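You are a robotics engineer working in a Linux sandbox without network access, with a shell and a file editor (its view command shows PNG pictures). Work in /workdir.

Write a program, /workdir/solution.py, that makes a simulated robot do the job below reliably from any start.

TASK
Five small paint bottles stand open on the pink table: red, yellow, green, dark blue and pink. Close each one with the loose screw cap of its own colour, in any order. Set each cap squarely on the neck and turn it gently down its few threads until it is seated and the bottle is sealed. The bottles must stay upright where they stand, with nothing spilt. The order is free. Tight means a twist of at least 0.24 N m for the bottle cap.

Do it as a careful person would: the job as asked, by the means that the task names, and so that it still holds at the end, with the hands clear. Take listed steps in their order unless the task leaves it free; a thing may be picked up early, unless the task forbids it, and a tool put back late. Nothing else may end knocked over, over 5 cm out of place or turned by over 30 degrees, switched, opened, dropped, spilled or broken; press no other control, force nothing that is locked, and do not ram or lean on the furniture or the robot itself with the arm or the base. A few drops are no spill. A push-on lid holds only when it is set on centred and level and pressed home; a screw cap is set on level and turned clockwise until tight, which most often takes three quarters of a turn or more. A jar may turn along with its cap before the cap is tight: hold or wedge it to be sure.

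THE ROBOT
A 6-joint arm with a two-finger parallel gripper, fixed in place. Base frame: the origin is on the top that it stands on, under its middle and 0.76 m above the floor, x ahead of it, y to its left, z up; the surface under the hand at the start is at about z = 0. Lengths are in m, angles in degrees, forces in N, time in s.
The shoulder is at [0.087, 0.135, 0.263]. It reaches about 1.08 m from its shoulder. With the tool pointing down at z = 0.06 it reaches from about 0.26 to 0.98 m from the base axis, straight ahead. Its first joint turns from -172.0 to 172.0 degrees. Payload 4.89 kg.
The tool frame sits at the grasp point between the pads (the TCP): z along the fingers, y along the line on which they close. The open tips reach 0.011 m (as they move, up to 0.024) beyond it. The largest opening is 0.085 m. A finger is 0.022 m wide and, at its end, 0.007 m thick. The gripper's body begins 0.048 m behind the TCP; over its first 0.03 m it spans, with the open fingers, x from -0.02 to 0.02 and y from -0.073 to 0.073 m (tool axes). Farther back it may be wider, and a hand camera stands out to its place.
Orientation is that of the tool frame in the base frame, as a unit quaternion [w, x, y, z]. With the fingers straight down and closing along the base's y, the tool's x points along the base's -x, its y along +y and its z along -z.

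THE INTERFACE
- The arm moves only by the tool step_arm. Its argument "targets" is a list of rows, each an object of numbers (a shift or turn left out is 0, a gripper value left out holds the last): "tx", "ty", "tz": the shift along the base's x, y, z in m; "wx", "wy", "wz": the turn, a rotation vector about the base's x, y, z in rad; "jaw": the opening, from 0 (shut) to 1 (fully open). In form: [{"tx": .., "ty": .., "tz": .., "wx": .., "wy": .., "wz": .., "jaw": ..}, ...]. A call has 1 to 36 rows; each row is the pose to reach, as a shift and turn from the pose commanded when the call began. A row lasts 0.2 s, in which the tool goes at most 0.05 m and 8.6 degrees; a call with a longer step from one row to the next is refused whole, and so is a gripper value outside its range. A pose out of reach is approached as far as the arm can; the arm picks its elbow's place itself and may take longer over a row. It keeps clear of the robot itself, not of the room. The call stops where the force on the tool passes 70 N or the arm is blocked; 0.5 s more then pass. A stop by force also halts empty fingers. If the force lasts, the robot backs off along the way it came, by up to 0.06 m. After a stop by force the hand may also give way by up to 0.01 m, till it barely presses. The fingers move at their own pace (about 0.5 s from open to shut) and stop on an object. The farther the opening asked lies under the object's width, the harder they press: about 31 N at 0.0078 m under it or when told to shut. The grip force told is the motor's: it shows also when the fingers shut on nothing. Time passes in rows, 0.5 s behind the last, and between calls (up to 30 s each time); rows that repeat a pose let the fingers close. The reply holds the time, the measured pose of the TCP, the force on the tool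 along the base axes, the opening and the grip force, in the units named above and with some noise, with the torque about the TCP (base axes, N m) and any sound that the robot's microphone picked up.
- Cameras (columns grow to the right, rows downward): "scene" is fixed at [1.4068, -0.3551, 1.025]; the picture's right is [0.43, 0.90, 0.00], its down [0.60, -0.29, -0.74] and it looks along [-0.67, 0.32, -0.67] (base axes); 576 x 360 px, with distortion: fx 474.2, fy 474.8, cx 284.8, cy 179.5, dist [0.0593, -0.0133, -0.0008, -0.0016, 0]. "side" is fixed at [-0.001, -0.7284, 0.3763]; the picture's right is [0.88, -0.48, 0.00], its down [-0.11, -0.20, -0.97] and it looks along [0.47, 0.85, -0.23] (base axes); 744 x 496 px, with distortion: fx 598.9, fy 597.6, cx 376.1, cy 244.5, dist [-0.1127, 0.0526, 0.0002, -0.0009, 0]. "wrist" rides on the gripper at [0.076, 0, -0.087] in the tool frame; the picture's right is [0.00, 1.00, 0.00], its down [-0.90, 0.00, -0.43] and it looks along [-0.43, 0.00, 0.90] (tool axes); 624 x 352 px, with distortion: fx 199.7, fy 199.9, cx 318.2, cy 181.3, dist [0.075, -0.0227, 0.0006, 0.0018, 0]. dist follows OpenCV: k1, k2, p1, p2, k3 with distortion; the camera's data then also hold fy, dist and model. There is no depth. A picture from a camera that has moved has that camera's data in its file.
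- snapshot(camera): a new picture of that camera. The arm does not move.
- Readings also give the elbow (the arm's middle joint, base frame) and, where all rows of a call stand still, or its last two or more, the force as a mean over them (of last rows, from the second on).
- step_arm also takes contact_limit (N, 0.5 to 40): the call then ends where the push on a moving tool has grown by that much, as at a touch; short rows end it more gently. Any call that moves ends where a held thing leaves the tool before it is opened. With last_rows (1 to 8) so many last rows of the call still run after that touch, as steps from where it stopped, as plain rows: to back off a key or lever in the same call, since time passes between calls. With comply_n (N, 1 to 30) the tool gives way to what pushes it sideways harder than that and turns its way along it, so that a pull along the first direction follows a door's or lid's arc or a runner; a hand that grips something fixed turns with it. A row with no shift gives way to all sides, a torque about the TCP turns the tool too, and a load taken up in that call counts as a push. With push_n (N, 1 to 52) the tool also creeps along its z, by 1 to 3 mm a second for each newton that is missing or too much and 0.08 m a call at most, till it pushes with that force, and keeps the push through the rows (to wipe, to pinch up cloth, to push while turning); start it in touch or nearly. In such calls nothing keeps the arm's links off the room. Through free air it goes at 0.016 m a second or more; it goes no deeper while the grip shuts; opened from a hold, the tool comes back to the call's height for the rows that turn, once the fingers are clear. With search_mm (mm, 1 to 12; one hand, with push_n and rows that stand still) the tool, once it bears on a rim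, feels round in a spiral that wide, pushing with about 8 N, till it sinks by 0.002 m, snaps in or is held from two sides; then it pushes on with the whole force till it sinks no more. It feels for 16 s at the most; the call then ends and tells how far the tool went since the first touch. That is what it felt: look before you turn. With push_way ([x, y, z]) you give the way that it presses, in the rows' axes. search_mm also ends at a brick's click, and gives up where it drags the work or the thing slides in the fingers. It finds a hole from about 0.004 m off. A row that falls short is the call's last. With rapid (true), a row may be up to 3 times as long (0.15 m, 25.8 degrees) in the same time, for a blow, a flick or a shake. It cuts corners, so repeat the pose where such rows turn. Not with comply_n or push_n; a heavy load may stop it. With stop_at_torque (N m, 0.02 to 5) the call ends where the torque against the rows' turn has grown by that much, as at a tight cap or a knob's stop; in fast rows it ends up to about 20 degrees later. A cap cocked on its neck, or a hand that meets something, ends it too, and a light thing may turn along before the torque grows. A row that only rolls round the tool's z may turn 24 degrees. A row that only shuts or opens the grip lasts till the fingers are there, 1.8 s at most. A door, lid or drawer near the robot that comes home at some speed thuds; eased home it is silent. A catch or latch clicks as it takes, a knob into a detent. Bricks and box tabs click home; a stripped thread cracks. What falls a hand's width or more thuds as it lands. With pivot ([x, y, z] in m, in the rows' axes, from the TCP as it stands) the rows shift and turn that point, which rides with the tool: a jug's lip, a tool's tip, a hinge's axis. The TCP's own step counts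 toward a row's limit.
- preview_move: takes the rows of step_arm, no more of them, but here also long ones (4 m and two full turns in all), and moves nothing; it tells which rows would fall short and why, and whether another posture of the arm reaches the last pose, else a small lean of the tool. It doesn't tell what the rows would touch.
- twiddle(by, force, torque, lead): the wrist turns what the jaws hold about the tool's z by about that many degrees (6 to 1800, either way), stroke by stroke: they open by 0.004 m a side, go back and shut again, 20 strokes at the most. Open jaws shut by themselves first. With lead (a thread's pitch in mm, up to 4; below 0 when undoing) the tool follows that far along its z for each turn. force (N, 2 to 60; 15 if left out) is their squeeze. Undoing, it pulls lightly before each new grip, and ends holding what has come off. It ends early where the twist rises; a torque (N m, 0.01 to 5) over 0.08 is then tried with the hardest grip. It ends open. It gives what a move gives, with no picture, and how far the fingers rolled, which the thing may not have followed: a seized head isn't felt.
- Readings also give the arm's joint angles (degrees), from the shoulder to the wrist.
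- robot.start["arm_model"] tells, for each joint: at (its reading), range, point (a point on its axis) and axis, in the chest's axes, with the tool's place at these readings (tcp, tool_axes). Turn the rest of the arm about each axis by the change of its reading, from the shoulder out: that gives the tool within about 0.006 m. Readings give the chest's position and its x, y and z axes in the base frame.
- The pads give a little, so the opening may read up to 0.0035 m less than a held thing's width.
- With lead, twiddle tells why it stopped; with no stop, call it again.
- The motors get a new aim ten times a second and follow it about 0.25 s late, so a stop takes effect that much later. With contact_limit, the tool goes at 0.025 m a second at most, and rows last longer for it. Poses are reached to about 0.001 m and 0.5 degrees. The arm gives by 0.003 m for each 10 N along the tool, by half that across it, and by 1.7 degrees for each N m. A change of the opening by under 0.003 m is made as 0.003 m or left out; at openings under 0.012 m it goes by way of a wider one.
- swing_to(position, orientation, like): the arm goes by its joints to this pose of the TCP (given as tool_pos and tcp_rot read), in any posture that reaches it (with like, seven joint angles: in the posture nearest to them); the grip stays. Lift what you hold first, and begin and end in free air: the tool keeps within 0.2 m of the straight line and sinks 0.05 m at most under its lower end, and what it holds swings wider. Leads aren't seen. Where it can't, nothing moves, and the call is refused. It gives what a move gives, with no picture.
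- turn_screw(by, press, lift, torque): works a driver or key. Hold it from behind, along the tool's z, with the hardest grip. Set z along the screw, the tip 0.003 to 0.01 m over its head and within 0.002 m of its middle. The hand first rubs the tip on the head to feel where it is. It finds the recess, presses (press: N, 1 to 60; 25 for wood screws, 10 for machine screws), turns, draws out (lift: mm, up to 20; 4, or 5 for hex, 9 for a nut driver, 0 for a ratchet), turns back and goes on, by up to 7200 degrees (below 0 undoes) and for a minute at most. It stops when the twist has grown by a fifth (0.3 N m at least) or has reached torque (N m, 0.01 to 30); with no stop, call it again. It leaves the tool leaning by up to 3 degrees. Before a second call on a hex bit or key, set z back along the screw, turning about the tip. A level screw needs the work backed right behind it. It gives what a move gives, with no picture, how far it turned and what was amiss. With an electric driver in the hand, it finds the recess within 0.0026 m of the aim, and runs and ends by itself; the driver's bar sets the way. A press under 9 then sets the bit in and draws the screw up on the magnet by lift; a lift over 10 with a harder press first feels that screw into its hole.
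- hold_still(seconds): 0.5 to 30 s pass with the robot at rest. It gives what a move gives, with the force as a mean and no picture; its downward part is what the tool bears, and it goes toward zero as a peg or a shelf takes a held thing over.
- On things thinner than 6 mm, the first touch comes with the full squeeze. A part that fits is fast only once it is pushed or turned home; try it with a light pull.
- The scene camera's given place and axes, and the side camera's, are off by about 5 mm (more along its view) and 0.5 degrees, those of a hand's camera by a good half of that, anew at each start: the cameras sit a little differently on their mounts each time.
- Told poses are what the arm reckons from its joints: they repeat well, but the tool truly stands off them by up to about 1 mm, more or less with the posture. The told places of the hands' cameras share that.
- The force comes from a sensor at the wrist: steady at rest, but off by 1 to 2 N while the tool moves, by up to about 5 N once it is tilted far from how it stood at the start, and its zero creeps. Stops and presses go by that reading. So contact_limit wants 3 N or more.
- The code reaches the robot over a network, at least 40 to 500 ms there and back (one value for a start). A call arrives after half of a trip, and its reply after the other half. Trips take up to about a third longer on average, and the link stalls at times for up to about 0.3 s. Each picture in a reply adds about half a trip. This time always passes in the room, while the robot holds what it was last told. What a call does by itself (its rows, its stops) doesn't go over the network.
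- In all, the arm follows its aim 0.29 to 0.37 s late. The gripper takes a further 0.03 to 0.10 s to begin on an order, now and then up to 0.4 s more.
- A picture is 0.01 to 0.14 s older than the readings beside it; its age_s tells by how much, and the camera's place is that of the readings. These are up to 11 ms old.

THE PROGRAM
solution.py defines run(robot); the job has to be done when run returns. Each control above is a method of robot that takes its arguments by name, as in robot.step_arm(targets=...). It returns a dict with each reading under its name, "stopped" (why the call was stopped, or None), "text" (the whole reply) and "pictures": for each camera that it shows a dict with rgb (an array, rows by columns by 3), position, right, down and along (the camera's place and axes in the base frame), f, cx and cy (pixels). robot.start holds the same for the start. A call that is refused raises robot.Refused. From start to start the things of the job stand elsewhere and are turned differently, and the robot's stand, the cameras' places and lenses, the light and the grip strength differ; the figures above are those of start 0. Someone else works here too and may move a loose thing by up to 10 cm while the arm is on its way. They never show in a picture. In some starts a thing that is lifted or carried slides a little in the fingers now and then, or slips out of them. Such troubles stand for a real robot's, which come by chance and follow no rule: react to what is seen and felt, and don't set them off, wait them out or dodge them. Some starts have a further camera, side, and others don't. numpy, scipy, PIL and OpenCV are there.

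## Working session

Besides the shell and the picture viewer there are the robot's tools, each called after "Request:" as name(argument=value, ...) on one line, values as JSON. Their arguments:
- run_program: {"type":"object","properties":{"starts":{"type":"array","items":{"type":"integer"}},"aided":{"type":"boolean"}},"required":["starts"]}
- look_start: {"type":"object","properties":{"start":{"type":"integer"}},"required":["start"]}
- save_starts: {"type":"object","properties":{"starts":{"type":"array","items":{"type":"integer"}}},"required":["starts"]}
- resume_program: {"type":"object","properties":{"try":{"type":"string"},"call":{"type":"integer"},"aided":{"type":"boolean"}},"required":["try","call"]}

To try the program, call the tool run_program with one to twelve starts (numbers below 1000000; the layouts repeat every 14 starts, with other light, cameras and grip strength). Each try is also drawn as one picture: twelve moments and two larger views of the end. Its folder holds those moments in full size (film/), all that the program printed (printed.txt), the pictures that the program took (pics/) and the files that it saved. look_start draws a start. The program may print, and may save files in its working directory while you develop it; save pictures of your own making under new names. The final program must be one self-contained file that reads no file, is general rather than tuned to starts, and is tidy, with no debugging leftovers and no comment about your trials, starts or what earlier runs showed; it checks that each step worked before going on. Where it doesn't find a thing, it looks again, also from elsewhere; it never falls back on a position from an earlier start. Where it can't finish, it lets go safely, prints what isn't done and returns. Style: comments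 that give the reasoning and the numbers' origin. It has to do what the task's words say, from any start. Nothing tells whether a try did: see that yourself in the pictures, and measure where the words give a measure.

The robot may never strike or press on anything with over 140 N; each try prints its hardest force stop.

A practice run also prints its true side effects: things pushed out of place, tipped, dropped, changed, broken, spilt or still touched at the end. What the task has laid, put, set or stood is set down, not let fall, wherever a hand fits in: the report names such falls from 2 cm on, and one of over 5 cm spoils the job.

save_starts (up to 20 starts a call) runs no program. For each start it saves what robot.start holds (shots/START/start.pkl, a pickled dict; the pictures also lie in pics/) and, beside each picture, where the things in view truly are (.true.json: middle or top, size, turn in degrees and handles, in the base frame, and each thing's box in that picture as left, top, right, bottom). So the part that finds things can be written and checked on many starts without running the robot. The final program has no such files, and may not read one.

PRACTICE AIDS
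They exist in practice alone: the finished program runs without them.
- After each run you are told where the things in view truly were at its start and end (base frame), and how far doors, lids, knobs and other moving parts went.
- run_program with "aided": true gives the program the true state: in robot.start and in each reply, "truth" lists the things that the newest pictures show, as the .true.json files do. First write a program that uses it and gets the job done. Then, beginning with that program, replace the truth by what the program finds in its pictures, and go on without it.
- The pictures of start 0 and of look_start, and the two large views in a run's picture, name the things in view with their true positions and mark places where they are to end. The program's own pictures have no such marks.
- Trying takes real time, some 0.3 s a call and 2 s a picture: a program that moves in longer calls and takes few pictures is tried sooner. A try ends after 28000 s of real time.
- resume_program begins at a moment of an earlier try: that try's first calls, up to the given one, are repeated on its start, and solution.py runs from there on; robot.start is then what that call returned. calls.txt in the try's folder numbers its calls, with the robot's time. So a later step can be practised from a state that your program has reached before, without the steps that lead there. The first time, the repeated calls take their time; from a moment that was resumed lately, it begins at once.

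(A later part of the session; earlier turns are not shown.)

```bash
cd /workdir; python3 summ.py 015
```

```text
== 015_start41
SURVEY24 #83 grip37N <1.5 true [ 1.8 0.8 -1.3]> tap126.4 <0.5 true [ 2.4 0.6 -1.9]> r126.4 r125.7 r124.8 r124.0 r124.0 #109 top137.4(119) 16 20 27 29 30 31 57N(114) 
    >> The dark blue bottle is closed and tight.
#145 grip37N fit!0.34 <1.0 true [ 2.4 0.1 -0.2]> tap127.2 <0.0 true [ 2.1 0.5 -0.7]> r127.1 r126.4 r125.8 r124.9 r125.0 #173 top137.6(19) 12 16 20 20 26 26 21 25 28 28 33 32 57N(8) 
    >> The red bottle is closed and tight.
#215 grip37N <1.5 true [ 2.6 -0.2 0.3]> tap127.8 <1.0 true [ 2.2 -0.3 -0.4]> r127.8 r126.9 r126.3 r125.4 r125.4 #242 top137.8(20) 14 16 21 21 26 28 23 28 33 58N(12) 
    >> The yellow bottle is closed and tight.
#281 grip37N <3.5 true [ 2.7 0.3 -4. ]> tap123.5 <2.0 true [ 2.8 0.2 -4.2]> r123.5 r123.1 r122.4 r121.5 r121.3 #309 top137.5(-12) 11 13 19 21 23 22 27 32 31 29 59N(-17) 
    >> The green bottle is closed and tight.
SURVEY2 #363 grip37N fit!0.24 <0.5 true [ 2.4 0.7 -0.3]> tap127.8 TILT2@372 <0.5 true [2.3 0.2 0.2]> r127.2 r126.7 TILT2@375 r126.3 TILT3@376 r125.3 TILT3@377 r125.3 TILT3@378 #390 top137.9(26) 12 14 19 18 23 23 25 26 30 28 31 56N(21) 
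    >> The pink bottle is closed and tight.
== 015_start42
SURVEY21 #74 grip36N fit!0.33 <-1.5 true [-0.5 0.1 2.5]> tap131.0 <-2.0 true [-0.6 0.2 2. ]> r130.7 r129.8 r128.9 r128.2 r128.4 #101 top137.7(-23) 12 20 26 21 31 31 33 59N(-30) 
    >> The dark blue bottle is closed and tight.
#137 grip36N <0.0 true [-0.8 -0. 0.2]> tap125.2 <2.5 true [-0.3 -0.1 -2.8]> r125.1 r124.5 r123.5 r123.0 r123.1 #163 top138.0(-23) 13 16 19 23 25 26 32 34 57N(-30) 
    >> The red bottle is closed and tight.
fit!0.10 SURVEY5 fit!0.08 #220 grip36N fit!0.31 <4.0 true [-0.7 -0.3 -1.9]> tap134.5 tap134.7 tap134.4 tap134.8 tap134.8 tap125.1 <2.5 true [-0.7 0.5 -2.8]> r125.0 r124.6 r123.5 r122.9 r123.1 #258 top137.8(52) 11 15 18 20 23 26 26 33 36 57N(45) 
    >> The yellow bottle is closed and tight.
#296 grip36N <0.0 true [-0. 0.3 0.4]> tap127.5 <0.0 true [-0.5 0.1 -0.7]> r127.5 r126.7 r125.8 r125.0 r125.3 #322 top137.7(-73) 12 16 20 23 26 28 36 34 59N(-80) 
    >> The green bottle is closed and tight.
#358 grip36N <5.5 true [-1.5 0.3 -2.4]> tap134.3 tap134.2 tap134.3 tap134.2 tap134.3 tap134.2 tap133.8 tap134.1 tap134.2 tap134.3 tap134.1 tap134.3 tap134.3 tap134.1 tap134.3 tap134.1 tap134.2 tap125.0 <4.5 true [-1.4 0.5 -2.9]> r124.9 r124.0 r123.4 r122.2 r122.4 #422 top137.6(-161) 13 17 20 25 28 27 26 36 58N(-165) 
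    >> The pink bottle is closed and tight.
== 015_start44
SURVEY25 #81 grip41N <0.0 true [ 0.7 -0. -0.6]> tap136.6 tap126.7 <-1.5 true [ 1.2 0.4 -0.7]> r126.6 r126.1 r125.4 r124.4 r124.4 #113 top138.0(157) 14 17 22 23 33 33 34 57N(150) 
    >> The dark blue bottle is closed and tight.
 
    >> Setback at the red bottle: there is no room for the hand at the cap.
#150 grip41N fit!0.34 <5.0 true [-0.4 0. -2.5]> tap134.9 tap134.7 tap125.2 <4.5 true [ 0.1 0. -3.3]> r125.3 r124.3 r123.5 r122.8 r122.8 #183 top137.8(111) 11 18 21 24 24 28 35 31 57N(103) 
    >> The yellow bottle is closed and tight.
#218 grip41N <0.0 true [ 1.7 0.3 -0.2]> tap137.0 tap127.6 <-1.5 true [ 1.8 -0.2 -0.3]> r127.5 r126.7 r125.9 r125.0 r124.9 #248 top137.9(100) 17 20 23 27 27 30 37 58N(94) 
    >> The green bottle is closed and tight.
#285 grip40N fit!0.27 <15.5 true [ 0.5 -0. -0.1]> 
    >> Setback at the pink bottle: the cap has slid too far up the fingers.
 
    >> Setback at the red bottle: there is no room for the hand at the cap.
#318 grip41N fit!0.26 <2.0 true [ 0.2 0.6 -2.2]> tap120.9 
    >> Setback at the pink bottle: no bottle was felt under the cap.
 
    >> Setback at the red bottle: there is no room for the hand at the cap.
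#352 grip41N fit!0.27 <0.5 true [ 0.9 0.2 -0.1]> tap122.8 
    >> Setback at the pink bottle: no bottle was felt under the cap.
 
    >> Setback at the red bottle: there is no room for the hand at the cap.
#383 grip42N fit!0.27 <2.5 true [ 1.1 0.1 -3.3]> tap120.8 
    >> Setback at the pink bottle: no bottle was felt under the cap.
 
    >> Setback at the red bottle: there is no room for the hand at the cap.
#413 grip41N fit!0.26 <16.0 true [1.3 0.3 0. ]> 
    >> Setback at the pink bottle: the cap has slid too far up the fingers.
 
    >> Not done: the red bottle (there is no room for the hand at the cap).
 
    >> Not done: the pink bottle (the cap has slid too far up the fingers).
== 015_start53
SURVEY22 #78 grip36N <1.0 true [ 0.4 -0.3 -0. ]> tap126.9 <0.0 true [ 1.1 -0.3 -0.7]> r126.9 r126.2 r125.4 r124.4 r124.5 #107 top138.0(152) 12 16 28 29 30 32 58N(145) 
    >> The dark blue bottle is closed and tight.
#143 grip35N <2.0 true [ 0.6 -0.2 -1.8]> tap124.9 <2.5 true [-0.1 0.4 -2.3]> r124.8 r124.2 r123.5 r122.6 r122.5 #169 top138.0(-90) 13 15 21 23 23 26 26 31 36 58N(-102) 
    >> The red bottle is closed and tight.
#211 grip36N <6.5 true [-0.4 -0.6 -4.7]> tap131.9 tap131.8 tap131.8 tap122.5 <6.0 true [-0.6 -0.3 -5.3]> r122.4 r121.7 r120.9 r119.9 r119.8 #245 top138.0(75) 13 16 22 24 22 32 30 58N(68) 
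    >> The yellow bottle is closed and tight.
 
    >> Setback at the green bottle: the fingers came down on something.
#300 grip36N fit!0.20 <17.0 true [ 0. 0.3 -0. ]> 
    >> Setback at the pink bottle: the cap has slid too far up the fingers.
#325 grip36N <-0.5 true [0.5 0.4 0.4]> tap127.2 <-0.5 true [ 0.1 -0.3 -0.2]> r127.2 r126.4 r125.5 r124.5 r124.7 #353 top137.9(-146) 11 16 17 21 25 26 26 31 60N(-154) 
    >> The green bottle is closed and tight.
fit!0.06 SURVEY5 fit!0.23 fit!0.20 fit!0.21 SURVEY5 fit!0.34 
    >> Setback at the pink bottle: something is in the way to the cap.
fit!0.33 
    >> Setback at the pink bottle: something is in the way to the cap.
fit!0.34 
    >> Setback at the pink bottle: something is in the way to the cap.
fit!0.34 
    >> Setback at the pink bottle: something is in the way to the cap.
 
    >> Not done: the pink bottle (something is in the way to the cap).
```

```bash
cd /workdir && wc -l core.py shim.py && cat core.py
```

```text
  715 core.py
   45 shim.py
  760 total
"""Close five open paint bottles, each with the screw cap of its own colour.

The wrist camera finds caps and bottles by their circular edges. Each cap is picked up, set on its
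neck and run down with the fingers round it. A light bottle would spin long before the cap is
tight, so the last part of the turn is made with the shut fingertips pressing on the cap's top:
the table's friction then holds the bottle, and the wrist's torque sensor tells when it is tight.

Lengths are in m, forces in N, twists in N m and angles in degrees.
"""
import math
from dataclasses import dataclass

import cv2
import numpy as np
from scipy import ndimage
from scipy.spatial.transform import Rotation

# The arm, from robot.start["arm_model"].
AXIS = np.array([0.06, 0.0])    # where the first joint's axis stands
SIDE_OFFSET = 0.134             # of the tool from the plane in which the arm folds
SHOULDER_Z = 0.263
ARM_SPAN = 0.813                # upper arm and forearm, less 4 mm so that the elbow stays bent
WRIST_BACK, WRIST_UP = 0.100, 0.242     # from the TCP of an upright tool to the forearm's end
ROLL_LIMIT = 165                # the last joint ends at 175
CAMERA_X = 0.076                # the wrist camera's place along the tool's x
FULL_OPENING = 0.085
TIP_REACH = 0.0236              # of the shut fingertips beyond the TCP

# The things' measures.
CAP_RADIUS, CAP_HEIGHT = 0.014, 0.016
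BOTTLE_RADIUS, BOTTLE_HEIGHT = 0.021, 0.110
NECK_LENGTH = 0.0095            # how far a cap drops over the neck before it rests on the thread
SEATED_TOP_Z = 0.114            # of a seated cap's top
PITCH = 0.004

# Heights of the TCP.
SURVEY_Z = 0.28
TRAVEL_Z = 0.17                 # a held cap then clears a closed bottle by 29 mm
LOOK_Z = 0.16
GRASP_Z = 0.027                 # the fingertips end 5 mm over the table

# The circular edges (radius, height) by which a thing is known from above: a cap's top; a bottle's
# shoulder and open mouth; the shoulder and the cap's top of a closed one.
CIRCLES = {
    "cap": ((0.0136, CAP_HEIGHT),),
    "bottle": ((0.0208, 0.075), (0.0102, BOTTLE_HEIGHT)),
    "closed bottle": ((0.0208, 0.075), (0.0136, SEATED_TOP_Z)),
}
# From afar and aslant, a bottle also shows its foot; and, unlike a cup, it has no wide circle at
# the height of its neck. The third number is the circle's weight.
OUTLINES = {
    "cap": ((0.0136, CAP_HEIGHT, 0.6),),
    "bottle": ((0.0208, 0.003, 1 / 3), (0.0208, 0.075, 1 / 3), (0.0102, BOTTLE_HEIGHT, 1 / 3),
               (0.0208, 0.103, -1 / 3)),
}
# Shares of red, green and blue in each paint; the caps and the liquids have the same.
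PAINTS = {
    "dark blue": (0.03, 0.04, 0.93),
    "red": (0.66, 0.16, 0.18),
    "yellow": (0.41, 0.38, 0.21),
    "green": (0.01, 0.51, 0.48),
    "pink": (0.42, 0.29, 0.29),
}

TIGHT_TWIST = 0.24              # asked for by the task
PRESS_FORCE = 57                # the table holds about 0.006 N m per N; the arm stops at 70 N
ROUNDS = 5                      # tries for each bottle


class Setback(Exception):
    """A step did not work out; the bottle is tried again from a new look."""


@dataclass
class Thing:
    xy: np.ndarray
    colour: str
    score: float
    measured: bool = False


# ---------------------------------------------------------------------------------- geometry

def polar(radius, azimuth):
    a = math.radians(azimuth)
    return AXIS + radius * np.array([math.cos(a), math.sin(a)])


def to_polar(xy):
    x, y = np.asarray(xy)[:2] - AXIS
    return math.hypot(x, y), math.degrees(math.atan2(y, x))


def heading(xy):
    """The first joint's angle with the tool over xy."""
    radius, azimuth = to_polar(xy)
    return azimuth - math.degrees(math.asin(SIDE_OFFSET / max(radius, SIDE_OFFSET)))


def lean_needed(xy, z):
    """The outward lean (rad) that brings a far place within reach; 0 for all others."""
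    out = math.sqrt(max(to_polar(xy)[0] ** 2 - SIDE_OFFSET ** 2, 0))
    reach = WRIST_BACK + math.sqrt(ARM_SPAN ** 2 - (z + WRIST_UP - SHOULDER_Z) ** 2)
    return max(0.0, out - reach) / math.hypot(WRIST_BACK, WRIST_UP)


def orientation(xy, z, roll):
    """The tool pointing down at this place, with the last joint at `roll`."""
    angles = (math.radians(heading(xy)), math.pi - lean_needed(xy, z), math.radians(roll))
    return Rotation.from_euler("ZYZ", angles)


def stand_for_camera(xy, z, roll):
    """Where the TCP has to be for the camera to look straight down on xy."""
    stand = np.array(xy, float)
    for _ in range(8):
        stand = xy - orientation(stand, z, roll).apply([CAMERA_X, 0, 0])[:2]
    return stand


def distance(a, b):
    return float(np.linalg.norm(np.asarray(a)[:2] - np.asarray(b)[:2]))


def hand_clearance(xy, roll, bottles):
    """The least gap between the hand, gripping a cap on the table at xy, and any bottle."""
    def from_box(p, x_from, x_to, half_y):
        return math.hypot(max(x_from - p[0], p[0] - x_to, 0), max(abs(p[1]) - half_y, 0))

    to_tool = orientation(xy, GRASP_Z, roll).inv()
    gap = 0.04                  # more than this is no better
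    for bottle in bottles:
        p = to_tool.apply([*(bottle - xy), 0])
        gap = min(gap,
                  from_box(p, -0.02, 0.02, 0.073) - BOTTLE_RADIUS,      # fingers and knuckles
                  from_box(p, 0.0, 0.10, 0.045) - CAP_RADIUS)           # camera, at neck height
    return gap


# ------------------------------------------------------------------------------------ vision

def axis_around(centre, half, pitch):
    n = round(half / pitch)
    return centre + pitch * np.arange(-n, n + 1)


class View:
    """A wrist picture, which can be resampled onto any level plane."""

    def __init__(self, picture):
        self.picture = picture
        self.eye = np.array(picture["position"], float)
        self.axes = np.array([picture["right"], picture["down"], picture["along"]], float)
        self.rgb = np.asarray(picture["rgb"], np.float32)
        # The root evens out light and shade, the median the exposure.
        self.tone = np.sqrt(self.rgb)
        self.tone *= 2 / max(float(np.median(self.tone[:190])), 1.0)
        # The fingers, and a cap between them, fill a wedge from row 190 down.
        rows, columns = np.indices(self.rgb.shape[:2])
        hand = (rows > 190) & (np.abs(columns - picture["cx"]) < 95 + 1.5 * (rows - 190))
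        self.clear = (~hand).astype(np.float32)

    def on_plane(self, image, xs, ys, z, border=cv2.BORDER_REPLICATE):
        points = np.dstack([*np.meshgrid(xs, ys), np.full((len(ys), len(xs)), z)])
        q = (points - self.eye) @ self.axes.T
        x, y = (q[..., i] / np.maximum(q[..., 2], 1e-3) for i in (0, 1))
        k1, k2, p1, p2, k3 = self.picture["dist"]
        r2 = np.minimum(x * x + y * y, 3.2)     # the lens model holds only inside the picture
        gain = 1 + r2 * (k1 + r2 * (k2 + r2 * k3))
        u = self.picture["f"] * (x * gain + 2 * p1 * x * y + p2 * (r2 + 2 * x * x))
        v = self.picture["fy"] * (y * gain + 2 * p2 * x * y + p1 * (r2 + 2 * y * y))
        return cv2.remap(image, (u + self.picture["cx"]).astype(np.float32),
                         (v + self.picture["cy"]).astype(np.float32),
                         cv2.INTER_LINEAR, borderMode=border)

    def visible(self, xs, ys, z):
        return self.on_plane(self.clear, xs, ys, z, cv2.BORDER_CONSTANT)

    def colour_at(self, xy, z):
        """The paint that most pixels round xy are nearest to. The table and the clear plastic
        pass for pink too, so a vote for pink counts less."""
        xs, ys = (axis_around(c, 0.008, 0.001) for c in xy)
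        pixels = self.on_plane(cv2.blur(self.rgb, (3, 3)), xs, ys, z).reshape(-1, 1, 3)
        shares = pixels / np.maximum(pixels.sum(axis=2, keepdims=True), 1)
        nearest = np.linalg.norm(shares - np.array(list(PAINTS.values())), axis=2).argmin(axis=1)
        votes = dict(zip(PAINTS, np.bincount(nearest, minlength=len(PAINTS))))
        votes["pink"] /= 3
        return max(votes, key=votes.get)

    def shows_table_near(self, xy):
        """R B / G^2 is over 1.3 on the pink table, lit or shaded, and under 1.15 on the floor."""
        xs, ys = (axis_around(c, 0.07, 0.01) for c in xy)
        r, g, b = cv2.split(self.on_plane(cv2.blur(self.rgb, (7, 7)) + 8, xs, ys, 0.0))
        return np.mean((r * b > 1.25 * g * g) * self.visible(xs, ys, 0.0)) > 0.1

    def roundness(self, xs, ys, radius, z):
        """For each centre on the grid: how much of this circle lies along an edge (0 to 1)."""
        pitch = xs[1] - xs[0]
        width = max(0.0005, pitch / 2)
        image = cv2.GaussianBlur(self.on_plane(self.tone, xs, ys, z), (0, 0), 0.8 * width / pitch)
        gx, gy = (cv2.Sobel(image, -1, *d) / (8000 * pitch) for d in ((1, 0), (0, 1)))
        # Edge directions are taken as double angles, so light-to-dark counts like dark-to-light.
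        # The table's grain makes steps of about 0.03 a mm; what is well above that counts fully.
        strength = np.sqrt((gx * gx + gy * gy).sum(axis=2))
        weight = 1 / ((strength + 1e-4) * (strength + 0.07))
        x, y = np.meshgrid(*[axis_around(0.0, radius + 3 * width, pitch)] * 2)
        ring = np.exp(-0.5 * ((np.hypot(x, y) - radius) / width) ** 2)
        ring = ring / ring.sum() * np.exp(2j * np.arctan2(y, x))
        return (cv2.filter2D(weight * (gx * gx - gy * gy).sum(axis=2), -1, ring.real.copy())
                + cv2.filter2D(weight * 2 * (gx * gy).sum(axis=2), -1, ring.imag.copy()))

    def roundness_at(self, xy, radius, z):
        xs, ys = (axis_around(c, radius + 0.003, 0.0005) for c in xy)
        return float(self.roundness(xs, ys, radius, z)[len(ys) // 2, len(xs) // 2])

    def fit(self, circles, xy, reach):
        """The best common centre of the circles within `reach` of xy, and its worst circle's score."""
        pitch = 0.0005
        margin = round((BOTTLE_RADIUS + 0.003) / pitch)
        xs, ys = (axis_around(c, reach + margin * pitch, pitch) for c in xy)
        maps = np.array([self.roundness(xs, ys, *circle) for circle in circles])
        total = maps.sum(axis=0)
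        inner = total[margin:-margin, margin:-margin]
        i, j = np.add(np.unravel_index(inner.argmax(), inner.shape), margin)

        def vertex(a, b, c):
            return pitch * np.clip(0.5 * (a - c) / min(a - 2 * b + c, -1e-9), -1, 1)

        centre = np.array([xs[j] + vertex(*total[i, j - 1:j + 2]),
                           ys[i] + vertex(*total[i - 1:i + 2, j])])
        return centre, float(maps[:, i, j].min())


def spot(views, kind):
    """Likely things of a kind in overlapping views, the likeliest first."""
    pitch, half = 0.0015, 170           # each view is used up to 0.25 m from under its eye
    top = CIRCLES[kind][-1][1]
    cells = np.round(np.array([view.eye[:2] for view in views]) / pitch).astype(int)
    low, high = cells.min(axis=0) - half, cells.max(axis=0) + half + 1
    all_xs, all_ys = (pitch * np.arange(a, b) for a, b in zip(low, high))
    total, weights = np.zeros((2, len(all_ys), len(all_xs)), np.float32)
    best_weight, best_view = np.zeros_like(total), np.zeros(total.shape, int)
    for index, (view, cell) in enumerate(zip(views, cells - low)):
        columns, rows = (slice(c - half, c + half + 1) for c in cell)
        xs, ys = all_xs[columns], all_ys[rows]
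        score = sum(share * view.roundness(xs, ys, radius, z) for radius, z, share in OUTLINES[kind])
        # Steep views count most, as they show whole circles; the dilation forgives the 3 mm by
        # which the camera may sit off its told place.
        slant = np.hypot(*np.meshgrid(xs - view.eye[0], ys - view.eye[1])) / (view.eye[2] - top)
        weight = (np.clip((1.0 - slant) / 0.7, 0, 1)
                  * cv2.erode(view.visible(xs, ys, top), np.ones((13, 13))))
        total[rows, columns] += weight * cv2.dilate(score, np.ones((5, 5)))
        weights[rows, columns] += weight
        best_view[rows, columns][weight > best_weight[rows, columns]] = index
        best_weight[rows, columns] = np.maximum(best_weight[rows, columns], weight)
    score = cv2.GaussianBlur(total / (weights + 0.2), (0, 0), 1.5)
    things = []
    for i, j in np.argwhere((score == ndimage.maximum_filter(score, 27)) & (score > 0.16)):
        xy = np.array([all_xs[j], all_ys[i]])
        things.append(Thing(xy, views[best_view[i, j]].colour_at(xy, min(top, 0.1)), score[i, j]))
    return sorted(things, key=lambda thing: -thing.score)


# --------------------------------------------------------------------------------------- arm

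class Arm:
    """Moves of the tool, and the newest readings."""

    def __init__(self, robot):
        self.robot = robot
        self.state = robot.start

    @property
    def position(self):
        return np.array(self.state["tool_pos"], float)

    @property
    def rotation(self):
        w, x, y, z = self.state["tcp_rot"]
        return Rotation.from_quat([x, y, z, w])

    @property
    def roll(self):
        return self.state["joint angles"][-1]

    @property
    def force(self):
        return np.array(self.state.get("mean force", self.state["contact_force"]), float)

    @property
    def twist(self):
        return self.state["ft_torque"][2]

    @property
    def holds_cap(self):
        """The pads give, so a cap reads up to 3.5 mm narrower than it is."""
        return 0.0235 < self.state["gripper_width"] < 0.030 and self.state["finger_force"] > 10

    def send(self, moves, opening=None, **options):
        """Run rows of (shift, turn); tells why the call stopped, or None."""
        rows = [dict(zip(("tx", "ty", "tz", "wx", "wy", "wz"), map(float, (*shift, *turn))))
                for shift, turn in moves]
        if opening is not None:
            for row in rows:
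                row["jaw"] = opening / FULL_OPENING
        self.state = self.robot.step_arm(targets=rows, **options)
        return self.state["stopped"]

    def nudge(self, shift=(0, 0, 0), turn=(0, 0, 0), rows=1, rest=0, **options):
        """An even move in `rows` rows, and `rest` more rows at its end."""
        parts = [min(1.0, (i + 1) / rows) for i in range(rows + rest)]
        return self.send([(np.multiply(shift, p), np.multiply(turn, p)) for p in parts], **options)

    def grip(self, opening):
        self.nudge(rest=3, opening=opening)

    def descend(self, z):
        """Go straight down to z in short rows; True if something was touched on the way."""
        drop = self.position[2] - z
        rows = min(36, max(1, math.ceil(drop / 0.002)))
        return self.nudge((0, 0, -drop), rows=rows, contact_limit=4) is not None

    def rise(self, z=TRAVEL_Z):
        lift = z - self.position[2]
        if lift > 0.012:
            self.nudge((0, 0, lift), rows=math.ceil(lift / 0.025))

    def travel(self, xy, z, roll, opening=None):
        """Swing round the first joint's axis, so that the way never cuts across the base."""
        begin = np.array([*to_polar(self.position), self.position[2], self.roll])
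< truncated lines 335-401 >
...- azimuth)
                    views.append(self.arm.look())
        for kind, old in self.hints.items():
            new = [thing for thing in (spot(views, kind) if views else [])
                   if 0.24 < to_polar(thing.xy)[0] < 0.99 and -100 < to_polar(thing.xy)[1] < 45]
            if around is not None:
                new = ([thing for thing in new if distance(thing.xy, around) < 0.15]
                       + [thing for thing in old if distance(thing.xy, around) >= 0.15])
            self.hints[kind] = new

    def view_from_above(self, kind, xy, roll):
        """The thing near xy as it appears, with its colour and score; and the tool's level axes."""
        self.arm.rise()
        self.arm.travel(stand_for_camera(xy, LOOK_Z, roll), LOOK_Z, roll)
        view = self.arm.look()
        centre, score = view.fit(CIRCLES[kind], view.eye[:2], 0.025)
        if kind == "closed bottle" and view.roundness_at(centre, *CIRCLES["bottle"][-1]) > 0.3:
            score = 0.0             # the mouth is still to be seen
        colour = view.colour_at(centre, CIRCLES[kind][-1][1])
        return Thing(centre, colour, score), self.arm.rotation.as_matrix()[:2, :2]

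    def calibrate(self, kind, xy):
        """The camera sits some mm off its told place. That error turns with the tool, so it is half
        the difference between two views from opposite sides."""
        if lean_needed(stand_for_camera(xy, LOOK_Z, 90), LOOK_Z) > math.radians(1):
            return
        roll = math.copysign(90, self.arm.roll)
        first, axes = self.view_from_above(kind, xy, roll)
        second, _ = self.view_from_above(kind, xy, -roll)
        error = axes.T @ (first.xy - second.xy) / 2
        if min(first.score, second.score) > 0.25 and np.linalg.norm(error) < 0.009:
            self.camera_error[kind] = error

    def measure(self, kind, xy, roll):
        """The thing of this kind near xy, seen with the camera right over it; or None."""
        for _ in range(3):
            thing, axes = self.view_from_above(kind, xy, roll)
            off_middle = distance(thing.xy, xy)
            if thing.score < (0.25 if off_middle < 0.008 else 0.15):
                return None
            errors = self.camera_error
            thing.xy -= axes @ errors.get(kind, next(iter(errors.values()), np.zeros(2)))
            if distance(thing.xy, xy) < 0.004:
                return thing
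            xy = thing.xy
        return None

    def find(self, kind, colour, roll_for):
        """Measure the thing afresh; `roll_for(xy)` gives the roll to look with.

        If it is not where it was last seen, look round there, then over the whole table.
        """
        lost_at = None
        for search, tries in (("known places", 1), ("nearby", 3), ("everywhere", 6)):
            if search == "nearby" and lost_at is not None:
                self.survey(around=lost_at)
            elif search == "everywhere":
                self.survey(shift=np.random.uniform(-0.5, 0.5))
            # A colour seen from afar may be wrong, so such hints are kept, behind the others.
            hints = [hint for hint in self.hints[kind]
                     if (hint.colour == colour or not hint.measured)
                     and all(distance(hint.xy, xy) > 0.03 for xy in self.closed.values())]
            hints.sort(key=lambda hint: -hint.score * (1 if hint.colour == colour else 0.6))
            for hint in hints[:tries]:
                thing = self.measure(kind, hint.xy, roll_for(hint.xy))
                if thing and kind not in self.camera_error:
                    self.calibrate(kind, thing.xy)
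                    thing = self.measure(kind, thing.xy, roll_for(thing.xy))
                self.hints[kind] = [other for other in self.hints[kind] if other is not hint]
                if thing is None:
                    lost_at = hint.xy
                    continue
                self.hints[kind].append(Thing(thing.xy, thing.colour, 1.0, measured=True))
                if thing.colour == colour:
                    return thing.xy
        raise Setback(f"the {kind} was not found")


# --------------------------------------------------------------------------------------- job

class HeldCap:
    """A cap in the fingers, taken while it stood at xy on the table."""

    def __init__(self, arm, xy):
        self.arm, self.xy, self.roll = arm, xy, arm.roll
        # The middle of its lower edge in the tool frame; the fingers have centred it along y.
        self.foot = arm.rotation.inv().apply(np.array([*xy, 0]) - arm.position) * (1, 0, 1)
        # Where the camera, with its errors, sees that point.
        seen, score = arm.look().fit(((0.0136, CAP_HEIGHT), (0.0136, 0.0)), xy, 0.009)
        self.seen_foot = arm.rotation.inv().apply(np.array([*seen, 0]) - arm.position)

    def slide(self):
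        """How far the cap has slid up the fingers since it was taken."""
        if not self.arm.holds_cap:
            raise Setback("the cap slipped out")
        view = self.arm.look()
        slides = np.arange(-0.008, 0.018, 0.0005)
        scores = []
        for slide in slides:
            foot = self.arm.position + self.arm.rotation.apply(self.seen_foot - (0, 0, slide))
            scores.append(view.roundness_at(foot[:2], 0.0136, foot[2])
                          + view.roundness_at(foot[:2], 0.0136, foot[2] + CAP_HEIGHT))
        return slides[np.argmax(scores)]


class Job:
    OPENING = 0.05              # 11 mm of room on each side of a cap
    FIRST_ROLL = -160           # a rising roll turns clockwise, so a cap is set on at the low end
    RUN_DOWN = 228              # the thread runs free for 240 degrees

    def __init__(self, robot):
        self.arm = Arm(robot)
        self.finder = Finder(self.arm)
        self.held = None

    def close(self, colour):
        if colour not in self.finder.closed:
            self.find_bottle(colour)
            self.pick_cap(colour)
            bottle = self.find_bottle(colour)
            self.set_on(bottle)
            self.run_down()
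            self.finder.closed[colour] = bottle
            self.let_go()
        self.tighten(self.find_closed(colour))
        self.find_closed(colour)

    def find_bottle(self, colour):
        return self.finder.find("bottle", colour, lambda xy: self.FIRST_ROLL)

    def find_closed(self, colour):
        thing = self.finder.measure("closed bottle", self.finder.closed[colour], self.FIRST_ROLL)
        if thing is None or thing.colour != colour:
            raise Setback("the bottle is not seen standing with its cap on")
        self.finder.closed[colour] = thing.xy
        return thing.xy

    def grasp_roll(self, xy):
        """The roll that keeps the hand farthest from the bottles; of equal ones, the lowest."""
        bottles = self.finder.bottles(xy)
        return max(range(self.FIRST_ROLL, ROLL_LIMIT, 5),
                   key=lambda roll: round(hand_clearance(xy, roll, bottles), 3))

    def pick_cap(self, colour):
        arm = self.arm
        arm.grip(self.OPENING)
        xy = self.finder.find("cap", colour, self.grasp_roll)
        roll = self.grasp_roll(xy)
        if hand_clearance(xy, roll, self.finder.bottles(xy)) < 0.003:
            raise Setback("there is no room for the hand at the cap")
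        arm.travel(xy, LOOK_Z, roll)
        if arm.descend(GRASP_Z + 0.02):
            raise Setback("something is in the way to the cap")
        arm.settle(xy, GRASP_Z + 0.02, roll)
        if arm.descend(GRASP_Z):
            raise Setback("the fingers came down on something")
        arm.grip(0.0)
        if not arm.holds_cap:
            raise Setback("the cap was missed")
        self.held = HeldCap(arm, xy)
        arm.rise()
        if not arm.holds_cap:
            raise Setback("the cap slipped out")

    def set_on(self, bottle):
        """Lower the cap over the neck, down to the start of the thread.

        The cap clears the neck by only 0.7 mm, about the arm's own scatter, and feeling round on
        the rim would tip so light a bottle. So the cap is lifted again whenever it meets the rim,
        and is tried at the likeliest place that the touches so far have not ruled out.
        """
        arm, cap = self.arm, self.held
        xy = bottle - orientation(bottle, LOOK_Z, self.FIRST_ROLL).apply(cap.foot)[:2]
        arm.travel(xy, LOOK_Z, self.FIRST_ROLL)
        slide = cap.slide()
        on_rim = BOTTLE_HEIGHT + cap.foot[2]        # the TCP's height there, without a slide
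        arm.settle(xy, on_rim - slide + 0.005, self.FIRST_ROLL)
        places = xy + np.dstack(np.meshgrid(*[axis_around(0.0, 0.003, 0.0002)] * 2))
        chance = np.exp(-0.5 * (np.linalg.norm(places - xy, axis=2) / 0.0009) ** 2)
        aim, drift = xy, np.zeros(2)
        for _ in range(20):
            if slide > 0.008:       # the fingertips would meet the bottle's shoulder
                raise Setback("the cap has slid too far up the fingers")
            if not arm.descend(on_rim - slide - NECK_LENGTH - 0.005):
                raise Setback("no bottle was felt under the cap")
            if arm.position[2] < on_rim - slide - NECK_LENGTH / 2:
                slide = cap.slide()     # a new slide would feel the same
                if abs(arm.position[2] - (on_rim - slide - NECK_LENGTH)) < 0.003:
                    return
            landed = arm.position[:2]
            drift += 0.5 * (landed - aim)
            chance *= 1 - 0.9 * np.exp(-(np.linalg.norm(places - landed, axis=2) / 0.0007) ** 4)
            aim = places.reshape(-1, 2)[ndimage.gaussian_filter(chance, 2.5).argmax()]
            lift = max(on_rim - slide - arm.position[2], 0) + 0.004
            across = (*(aim - drift - landed), lift)
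            arm.send([(shift, (0, 0, 0)) for shift in ((0, 0, lift), (0, 0, lift), across, across)])
        raise Setback("the cap did not slip over the neck")

    def run_down(self):
        """Turn the cap down its free thread. A push of 15 N keeps the bottle from turning along."""
        arm = self.arm
        axis = arm.rotation.apply([0, 0, 1])
        arm.nudge(rest=7, push_n=15)
        height = arm.position[2]
        try:
            for part in (1, 2, 3):
                if arm.nudge(turn=axis * math.radians(self.RUN_DOWN / 3), rows=13, push_n=15):
                    raise Setback("the turn of the cap was cut short")
                lead = PITCH * self.RUN_DOWN / 360 * part / 3
                if not 0.6 * lead - 0.0005 < height - arm.position[2] < lead + 0.004:
                    raise Setback("the cap does not follow the thread")
        finally:
            arm.nudge(rest=6, push_n=1)

    def let_go(self):
        self.arm.grip(self.OPENING)
        self.held = None
        self.arm.rise()

    def tighten(self, bottle):
        """Press on the cap's top with the shut fingertips, and turn until the cap is tight."""
        arm = self.arm
        on_top = SEATED_TOP_Z + TIP_REACH
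        xy = bottle - orientation(bottle, on_top + 0.008, self.FIRST_ROLL).apply([0, 0, TIP_REACH])[:2]
        arm.grip(0.0)
        arm.travel(xy, LOOK_Z, self.FIRST_ROLL)
        arm.settle(xy, on_top + 0.008, self.FIRST_ROLL)
        press = Press(arm)
        if not arm.descend(on_top - 0.005) or abs(arm.position[2] - on_top) > 0.003:
            raise Setback("the cap's top is not at a seated cap's height")
        twists = []
        try:
            for _ in range(16):
                if press.step(roll=0) > PRESS_FORCE - 2.5:
                    break
            while len(twists) < 40:
                press.step(roll=4)
                twists.append(press.twist)
                if (len(twists) >= 2 and min(twists[-2:]) > 0.31
                        or len(twists) >= 5 and np.mean(twists[-5:]) > 0.26):
                    break
        finally:
            press.release()
        arm.rise()
        if np.mean(twists[-2:]) < TIGHT_TWIST:
            raise Setback("the cap did not get tight")

    def recover(self):
        """Get back up to free air; a cap that is still in the fingers is set down where it lay."""
        arm = self.arm
        arm.rise()
        if self.held and arm.holds_cap:
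            arm.travel(self.held.xy, TRAVEL_Z, self.held.roll)
            arm.descend(GRASP_Z + 0.02) or arm.descend(GRASP_Z - 0.012)
            self.let_go()
        self.held = None


class Press:
    """A hard, straight push with the tool, made in small steps from where it stands in free air.

    The arm gives under it by 0.35 to 0.6 mm a newton, and would creep outward by about 0.23 of
    that. A bottle tips at a side force of a fifth of the push, so each step also takes out side
    force and lean.
    """

    def __init__(self, arm):
        self.arm = arm
        twists = []
        for _ in range(3):
            arm.nudge(rest=2)
            twists.append(arm.twist)
        self.zero_twist, self.zero_force = np.mean(twists), arm.force
        self.place, self.axis = arm.position[:2], arm.rotation.apply([0, 0, 1])
        self.shifted, self.tilted = np.zeros(3), np.zeros(3)

    @property
    def twist(self):
        return self.arm.twist - self.zero_twist

    def step(self, roll):
        """Get nearer to PRESS_FORCE and turn clockwise by `roll`; gives the push."""
        arm = self.arm
        force = arm.force - self.zero_force
        deeper = np.clip(0.0003 * (PRESS_FORCE - force[2]), -0.002, 0.004)
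        outward = polar(1, heading(self.place)) - AXIS
        across = 0.6 * (self.place - arm.position[:2] + 0.0003 * force[:2]) - 0.23 * deeper * outward
        shift = np.array([*across, -deeper])
        tilt = 0.6 * np.cross(arm.rotation.apply([0, 0, 1]), self.axis)
        self.shifted += shift
        self.tilted += tilt
        # Rolling about the axis as commanded, not as it stands, keeps the tilt's direction.
        spin = Rotation.from_rotvec(self.tilted).apply(self.axis) * math.radians(roll)
        if arm.nudge(shift, tilt + spin, rows=2 if roll else 4, rest=0 if roll else 2):
            self.shifted, self.tilted = np.zeros(3), np.zeros(3)    # a stop ends the push itself
            raise Setback("the press on the cap was cut short")
        return arm.force[2] - self.zero_force[2]

    def release(self):
        self.arm.nudge(-self.shifted, -self.tilted, rows=8, rest=1)


def run(robot):
    job = Job(robot)
    job.finder.survey()
    undone = dict.fromkeys(PAINTS, "not tried")
    for _ in range(ROUNDS):
        for colour in list(undone):
            try:
                job.close(colour)
                del undone[colour]
                print(f"The {colour} bottle is closed and tight.")
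            except (Setback, robot.Refused) as setback:
                undone[colour] = setback
                print(f"Setback at the {colour} bottle: {setback}.")
                job.recover()
    job.arm.rise(SURVEY_Z)
    for colour, reason in undone.items():
        print(f"Not done: the {colour} bottle ({reason}).")
```

```bash
cd /workdir && cat shim.py lg.sh summ.py; ls runs | tail -20
```

```text
# ---- development logging
import sys as _sys, pickle as _pickle, traceback as _tb
_LOG=open('log.txt','w'); _PICS=[]
def _log(*a): print(*a,file=_LOG,flush=True)
_print=print
def print(*a,**k):
    if 'file' not in k: _print('>>',*a,file=_LOG,flush=True)
    _print(*a,**k)
def _where():
    return '/'.join(f.name for f in _tb.extract_stack()[:-2] if f.name in dir(Job)+dir(Finder)+['step','release']+['descend','settle','grip','rise','travel'] and f.name not in ('close','__init__','view_from_above','find'))
class _Robot:
    def __init__(s,r): s.r=r; s.start=r.start; s.Refused=r.Refused; s.n=0; s.last=r.start
    def step_arm(s,**k):
        r=s.r.step_arm(**k); s.n+=1; s.last=r
        w,x,y,z=r['tcp_rot']; ax=Rotation.from_quat([x,y,z,w]).apply([0,0,1]); tt=''
        for t in r.get('truth') or []:
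            if 'bottle' in t['name'] and np.hypot(t['centre'][0]-r['tool_pos'][0],t['centre'][1]-r['tool_pos'][1])<0.03:
                tt+=' | %s %s %.0f/%s'%('cap' if 'cap' in t['name'] else 'bot',t['centre'],t['yaw'],t['tilt'])
        extra=[l for l in r['text'].split('\n') if any(q in l.lower() for q in ('sound','heard','click','thud','crack'))]
        L=k['targets'][-1]
        _log(s.n,_where(),'t',r['time'],'d[%.1f %.1f %.1f]'%tuple(1e3*L[q] for q in('tx','ty','tz')),r['tool_pos'],'lean %.1f %.1f'%tuple(np.degrees(ax[:2])),'roll',r['joint angles'][-1],'F',r.get('mean force',r['contact_force']),'T',r['ft_torque'],'w',r['gripper_width'],r['finger_force'],('TOUCH' if 'changed by as much' in (r['stopped'] or '') else (r['stopped'] or '')[:90]),tt,*extra)
        return r
    def snapshot(s,**k):
        r=s.r.snapshot(**k); s.n+=1
        _PICS.append(dict(n=s.n,where=_where(),pic=r['pictures']['wrist'],p=s.last['tool_pos'],q=s.last['tcp_rot'],truth=r.get('truth')))
        _log(s.n,_where(),'SNAP',len(_PICS))
        return r
_fit=View.fit
def _fit2(s,c,xy,reach):
    o=_fit(s,c,xy,reach); _log('   fit',len(c),np.round(o[0],4),'%.2f'%o[1],s.colour_at(o[0],c[-1][1])); return o
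View.fit=_fit2
_spot=spot
def spot(v,k):
    o=_spot(v,k); _log('   spot',k,len(v),'; '.join('%s %.2f %s'%(t.colour,t.score,np.round(t.xy,3)) for t in o[:14])); return o
_slide=HeldCap.slide
def _slide2(s):
    o=_slide(s); r=s.arm.state; c=[t['centre'] for t in r.get('truth') or [] if t['name']=='bottle cap' and np.linalg.norm(np.array(t['centre'])-r['tool_pos'])<0.04]
    _log('   slide %.1f'%(1e3*o),'true',np.round(1e3*(s.arm.rotation.inv().apply(np.array(c[0])-r['tool_pos'])+(0,0,0.008)-s.foot),1) if c else None); return o
HeldCap.slide=_slide2
_run=run
def run(robot):
    try: _run(_Robot(robot))
    finally: _pickle.dump(_PICS,open('pics.pkl','wb'))
#!/bin/bash
# usage: lg.sh run pattern [from] [to]
sed -e 's/, /,/g' -e 's/stopped in row \([0-9]*\): the force on the tool changed.*was as[a-z]* */TOUCH\1 /' runs/$1/log.txt | awk -v a=${3:-0} -v b=${4:-99999} '{if ($1+0>0) n=$1+0; if (n>=a && n<=b) print}' | grep -E "$2" | cut -c1-${W:-235}
import re,sys,glob
for f in sorted(glob.glob('/workdir/runs/%s*/log.txt'%sys.argv[1])):
    print('==',f.split('/')[-2]); out=[]; pre=''
    for l in open(f):
        m=re.match(r'(\d+) (\S*) t (\S+) d\[(.*?)\] (\[.*?\]).*roll (\S+) F (\[.*?\]) T (\[.*?\]) w (\S+) (\S+)(.*)',l)
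        if l.startswith('>>'): print(' '.join(out),'\n   ',l.strip()); out=[]
        elif l.startswith('   slide'): out.append('<'+re.sub(' +',' ',l[9:].strip())+'>')
        elif l.startswith('   spot cap'): out.append('SURVEY'+l.split()[2])
        elif l.startswith('   fit') and float(l.split(']')[1].split()[0])<0.35: out.append('fit!'+l.split(']')[1].split()[0])
        elif m:
            w=m[2]; p=eval(m[5]); F=eval(m[7]); T=eval(m[8]); y=re.findall(r'bot \[.*?\] (-?\d+)/(\d+)',l)
            if w=='pick_cap/grip' and float(m[9])<0.04: out.append('#%s grip%.0fN'%(m[1],float(m[10])))
            if w=='set_on/descend': out.append('tap%.1f'%(1e3*p[2]))
            if w=='run_down': out.append('r%.1f'%(1e3*p[2]))
            if w=='tighten/descend': out.append('#%s top%.1f'%(m[1],1e3*p[2])+('(%s)'%y[0][0] if y else ''))
            if w=='tighten/step' and float(m[6])>-158 and T[2]>0.1: out.append('%.0f'%(100*T[2]))
            if w=='tighten/step': pre='%.0fN'%F[2]
            if w=='tighten/release': out.append(pre+('(%s)'%y[0][0] if y else ''))
            if y and int(y[0][1])>1: out.append('TILT%s@%s'%(y[0][1],m[1]))
            if 'stopped' in m[11] or 'heard' in m[11]: out.append('{#%s %s %s}'%(m[1],w,re.sub(r'\| (bot|cap) .*?/\d+','',m[11]).strip()))
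    if out: print(' '.join(out))
010_start41
010_start42
010_start43
010_start44
010_start45
010_start46
010_start47
010_start48
010_start49
010_start50
010_start51
010_start52
011_start42
012_start42
013_start42
014_start42
015_start41
015_start42
015_start44
015_start53
```

```bash
cd /workdir && sed -n 330,405p core.py
```

```text
        begin = np.array([*to_polar(self.position), self.position[2], self.roll])
        change = np.array([*to_polar(xy), z, roll]) - begin
        length = np.linalg.norm(change[:3] * (1, math.radians(begin[0] + max(change[0], 0)), 1))
        turn = abs(heading(xy) - heading(self.position)) + abs(change[3])
        count = max(2, math.ceil(length / 0.035), math.ceil(turn / 6.5))
        poses = []
        for i in [*range(1, count + 1), count]:
            radius, azimuth, height, angle = begin + change * i / count
            place = polar(radius, azimuth)
            poses.append((np.array([*place, height]), orientation(place, height, angle)))
        origin = (self.position, self.rotation)
        for first in range(0, len(poses), 24):      # 24 rows turn less than half a turn
            part = poses[first:first + 24]
            moves = [(p - origin[0], (r * origin[1].inv()).as_rotvec()) for p, r in part]
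            stopped = self.send(moves, opening)
            if stopped:
                raise Setback(f"a move was cut short ({stopped})")
            origin = part[-1]

    def settle(self, xy, z, roll):
        """Travel, then work off what is left of the error: the arm arrives within about 1 mm."""
        self.travel(xy, z, roll)
        for _ in range(2):
            if distance(xy, self.position) > 0.0006:
                self.nudge(np.array([*xy, z]) - self.position, rest=1)
        if distance(xy, self.position) > 0.002:
            raise Setback("the place is out of reach")

    def look(self):
        return View(self.robot.snapshot(camera="wrist")["pictures"]["wrist"])


# ----------------------------------------------------------------------------------- finding

class Finder:
    """Keeps track of where things probably are, and measures them from straight above."""

    def __init__(self, arm):
        self.arm = arm
        self.hints = {"cap": [], "bottle": []}
        self.closed = {}            # colour -> place of a bottle that has its cap on
        self.camera_error = {}      # kind -> how far off things of that height appear, in tool axes

    def bottles(self, cap):
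        """The places of all that may be a bottle beside this cap."""
        places = [hint.xy for hint in self.hints["bottle"]] + list(self.closed.values())
        return [xy for xy in places if distance(xy, cap) > 0.025]

    def survey(self, around=None, shift=0.0):
        """Look over the table in front of the robot, or only round one place.

        The views lie on arcs, about 0.2 m from each other, so that each place is seen
        from several. An outer one is taken only if an earlier one shows the table going on there.
        """
        views = []
        self.arm.rise()
        for arc, radius in enumerate((0.34, 0.53, 0.72, 0.92)):
            count = math.ceil(math.radians(120) * (radius - 0.04) / 0.2) + 1
            azimuths = np.linspace(35, -85, count) + shift * 120 / (count - 1)
            for azimuth in azimuths[::-1] if arc % 2 else azimuths:
                middle = polar(radius - 0.03, azimuth)
                if around is not None:
                    wanted = distance(middle, around) < 0.23
                else:
                    wanted = arc == 0 or any(view.shows_table_near(middle) for view in views)
                if wanted:
                    stand = polar(radius, azimuth)
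                    self.arm.travel(stand, SURVEY_Z, heading(stand) - azimuth)
                    views.append(self.arm.look())
        for kind, old in self.hints.items():
            new = [thing for thing in (spot(views, kind) if views else [])
                   if 0.24 < to_polar(thing.xy)[0] < 0.99 and -100 < to_polar(thing.xy)[1] < 45]
            if around is not None:
                new = ([thing for thing in new if distance(thing.xy, around) < 0.15]
                       + [thing for thing in old if distance(thing.xy, around) >= 0.15])
            self.hints[kind] = new
```

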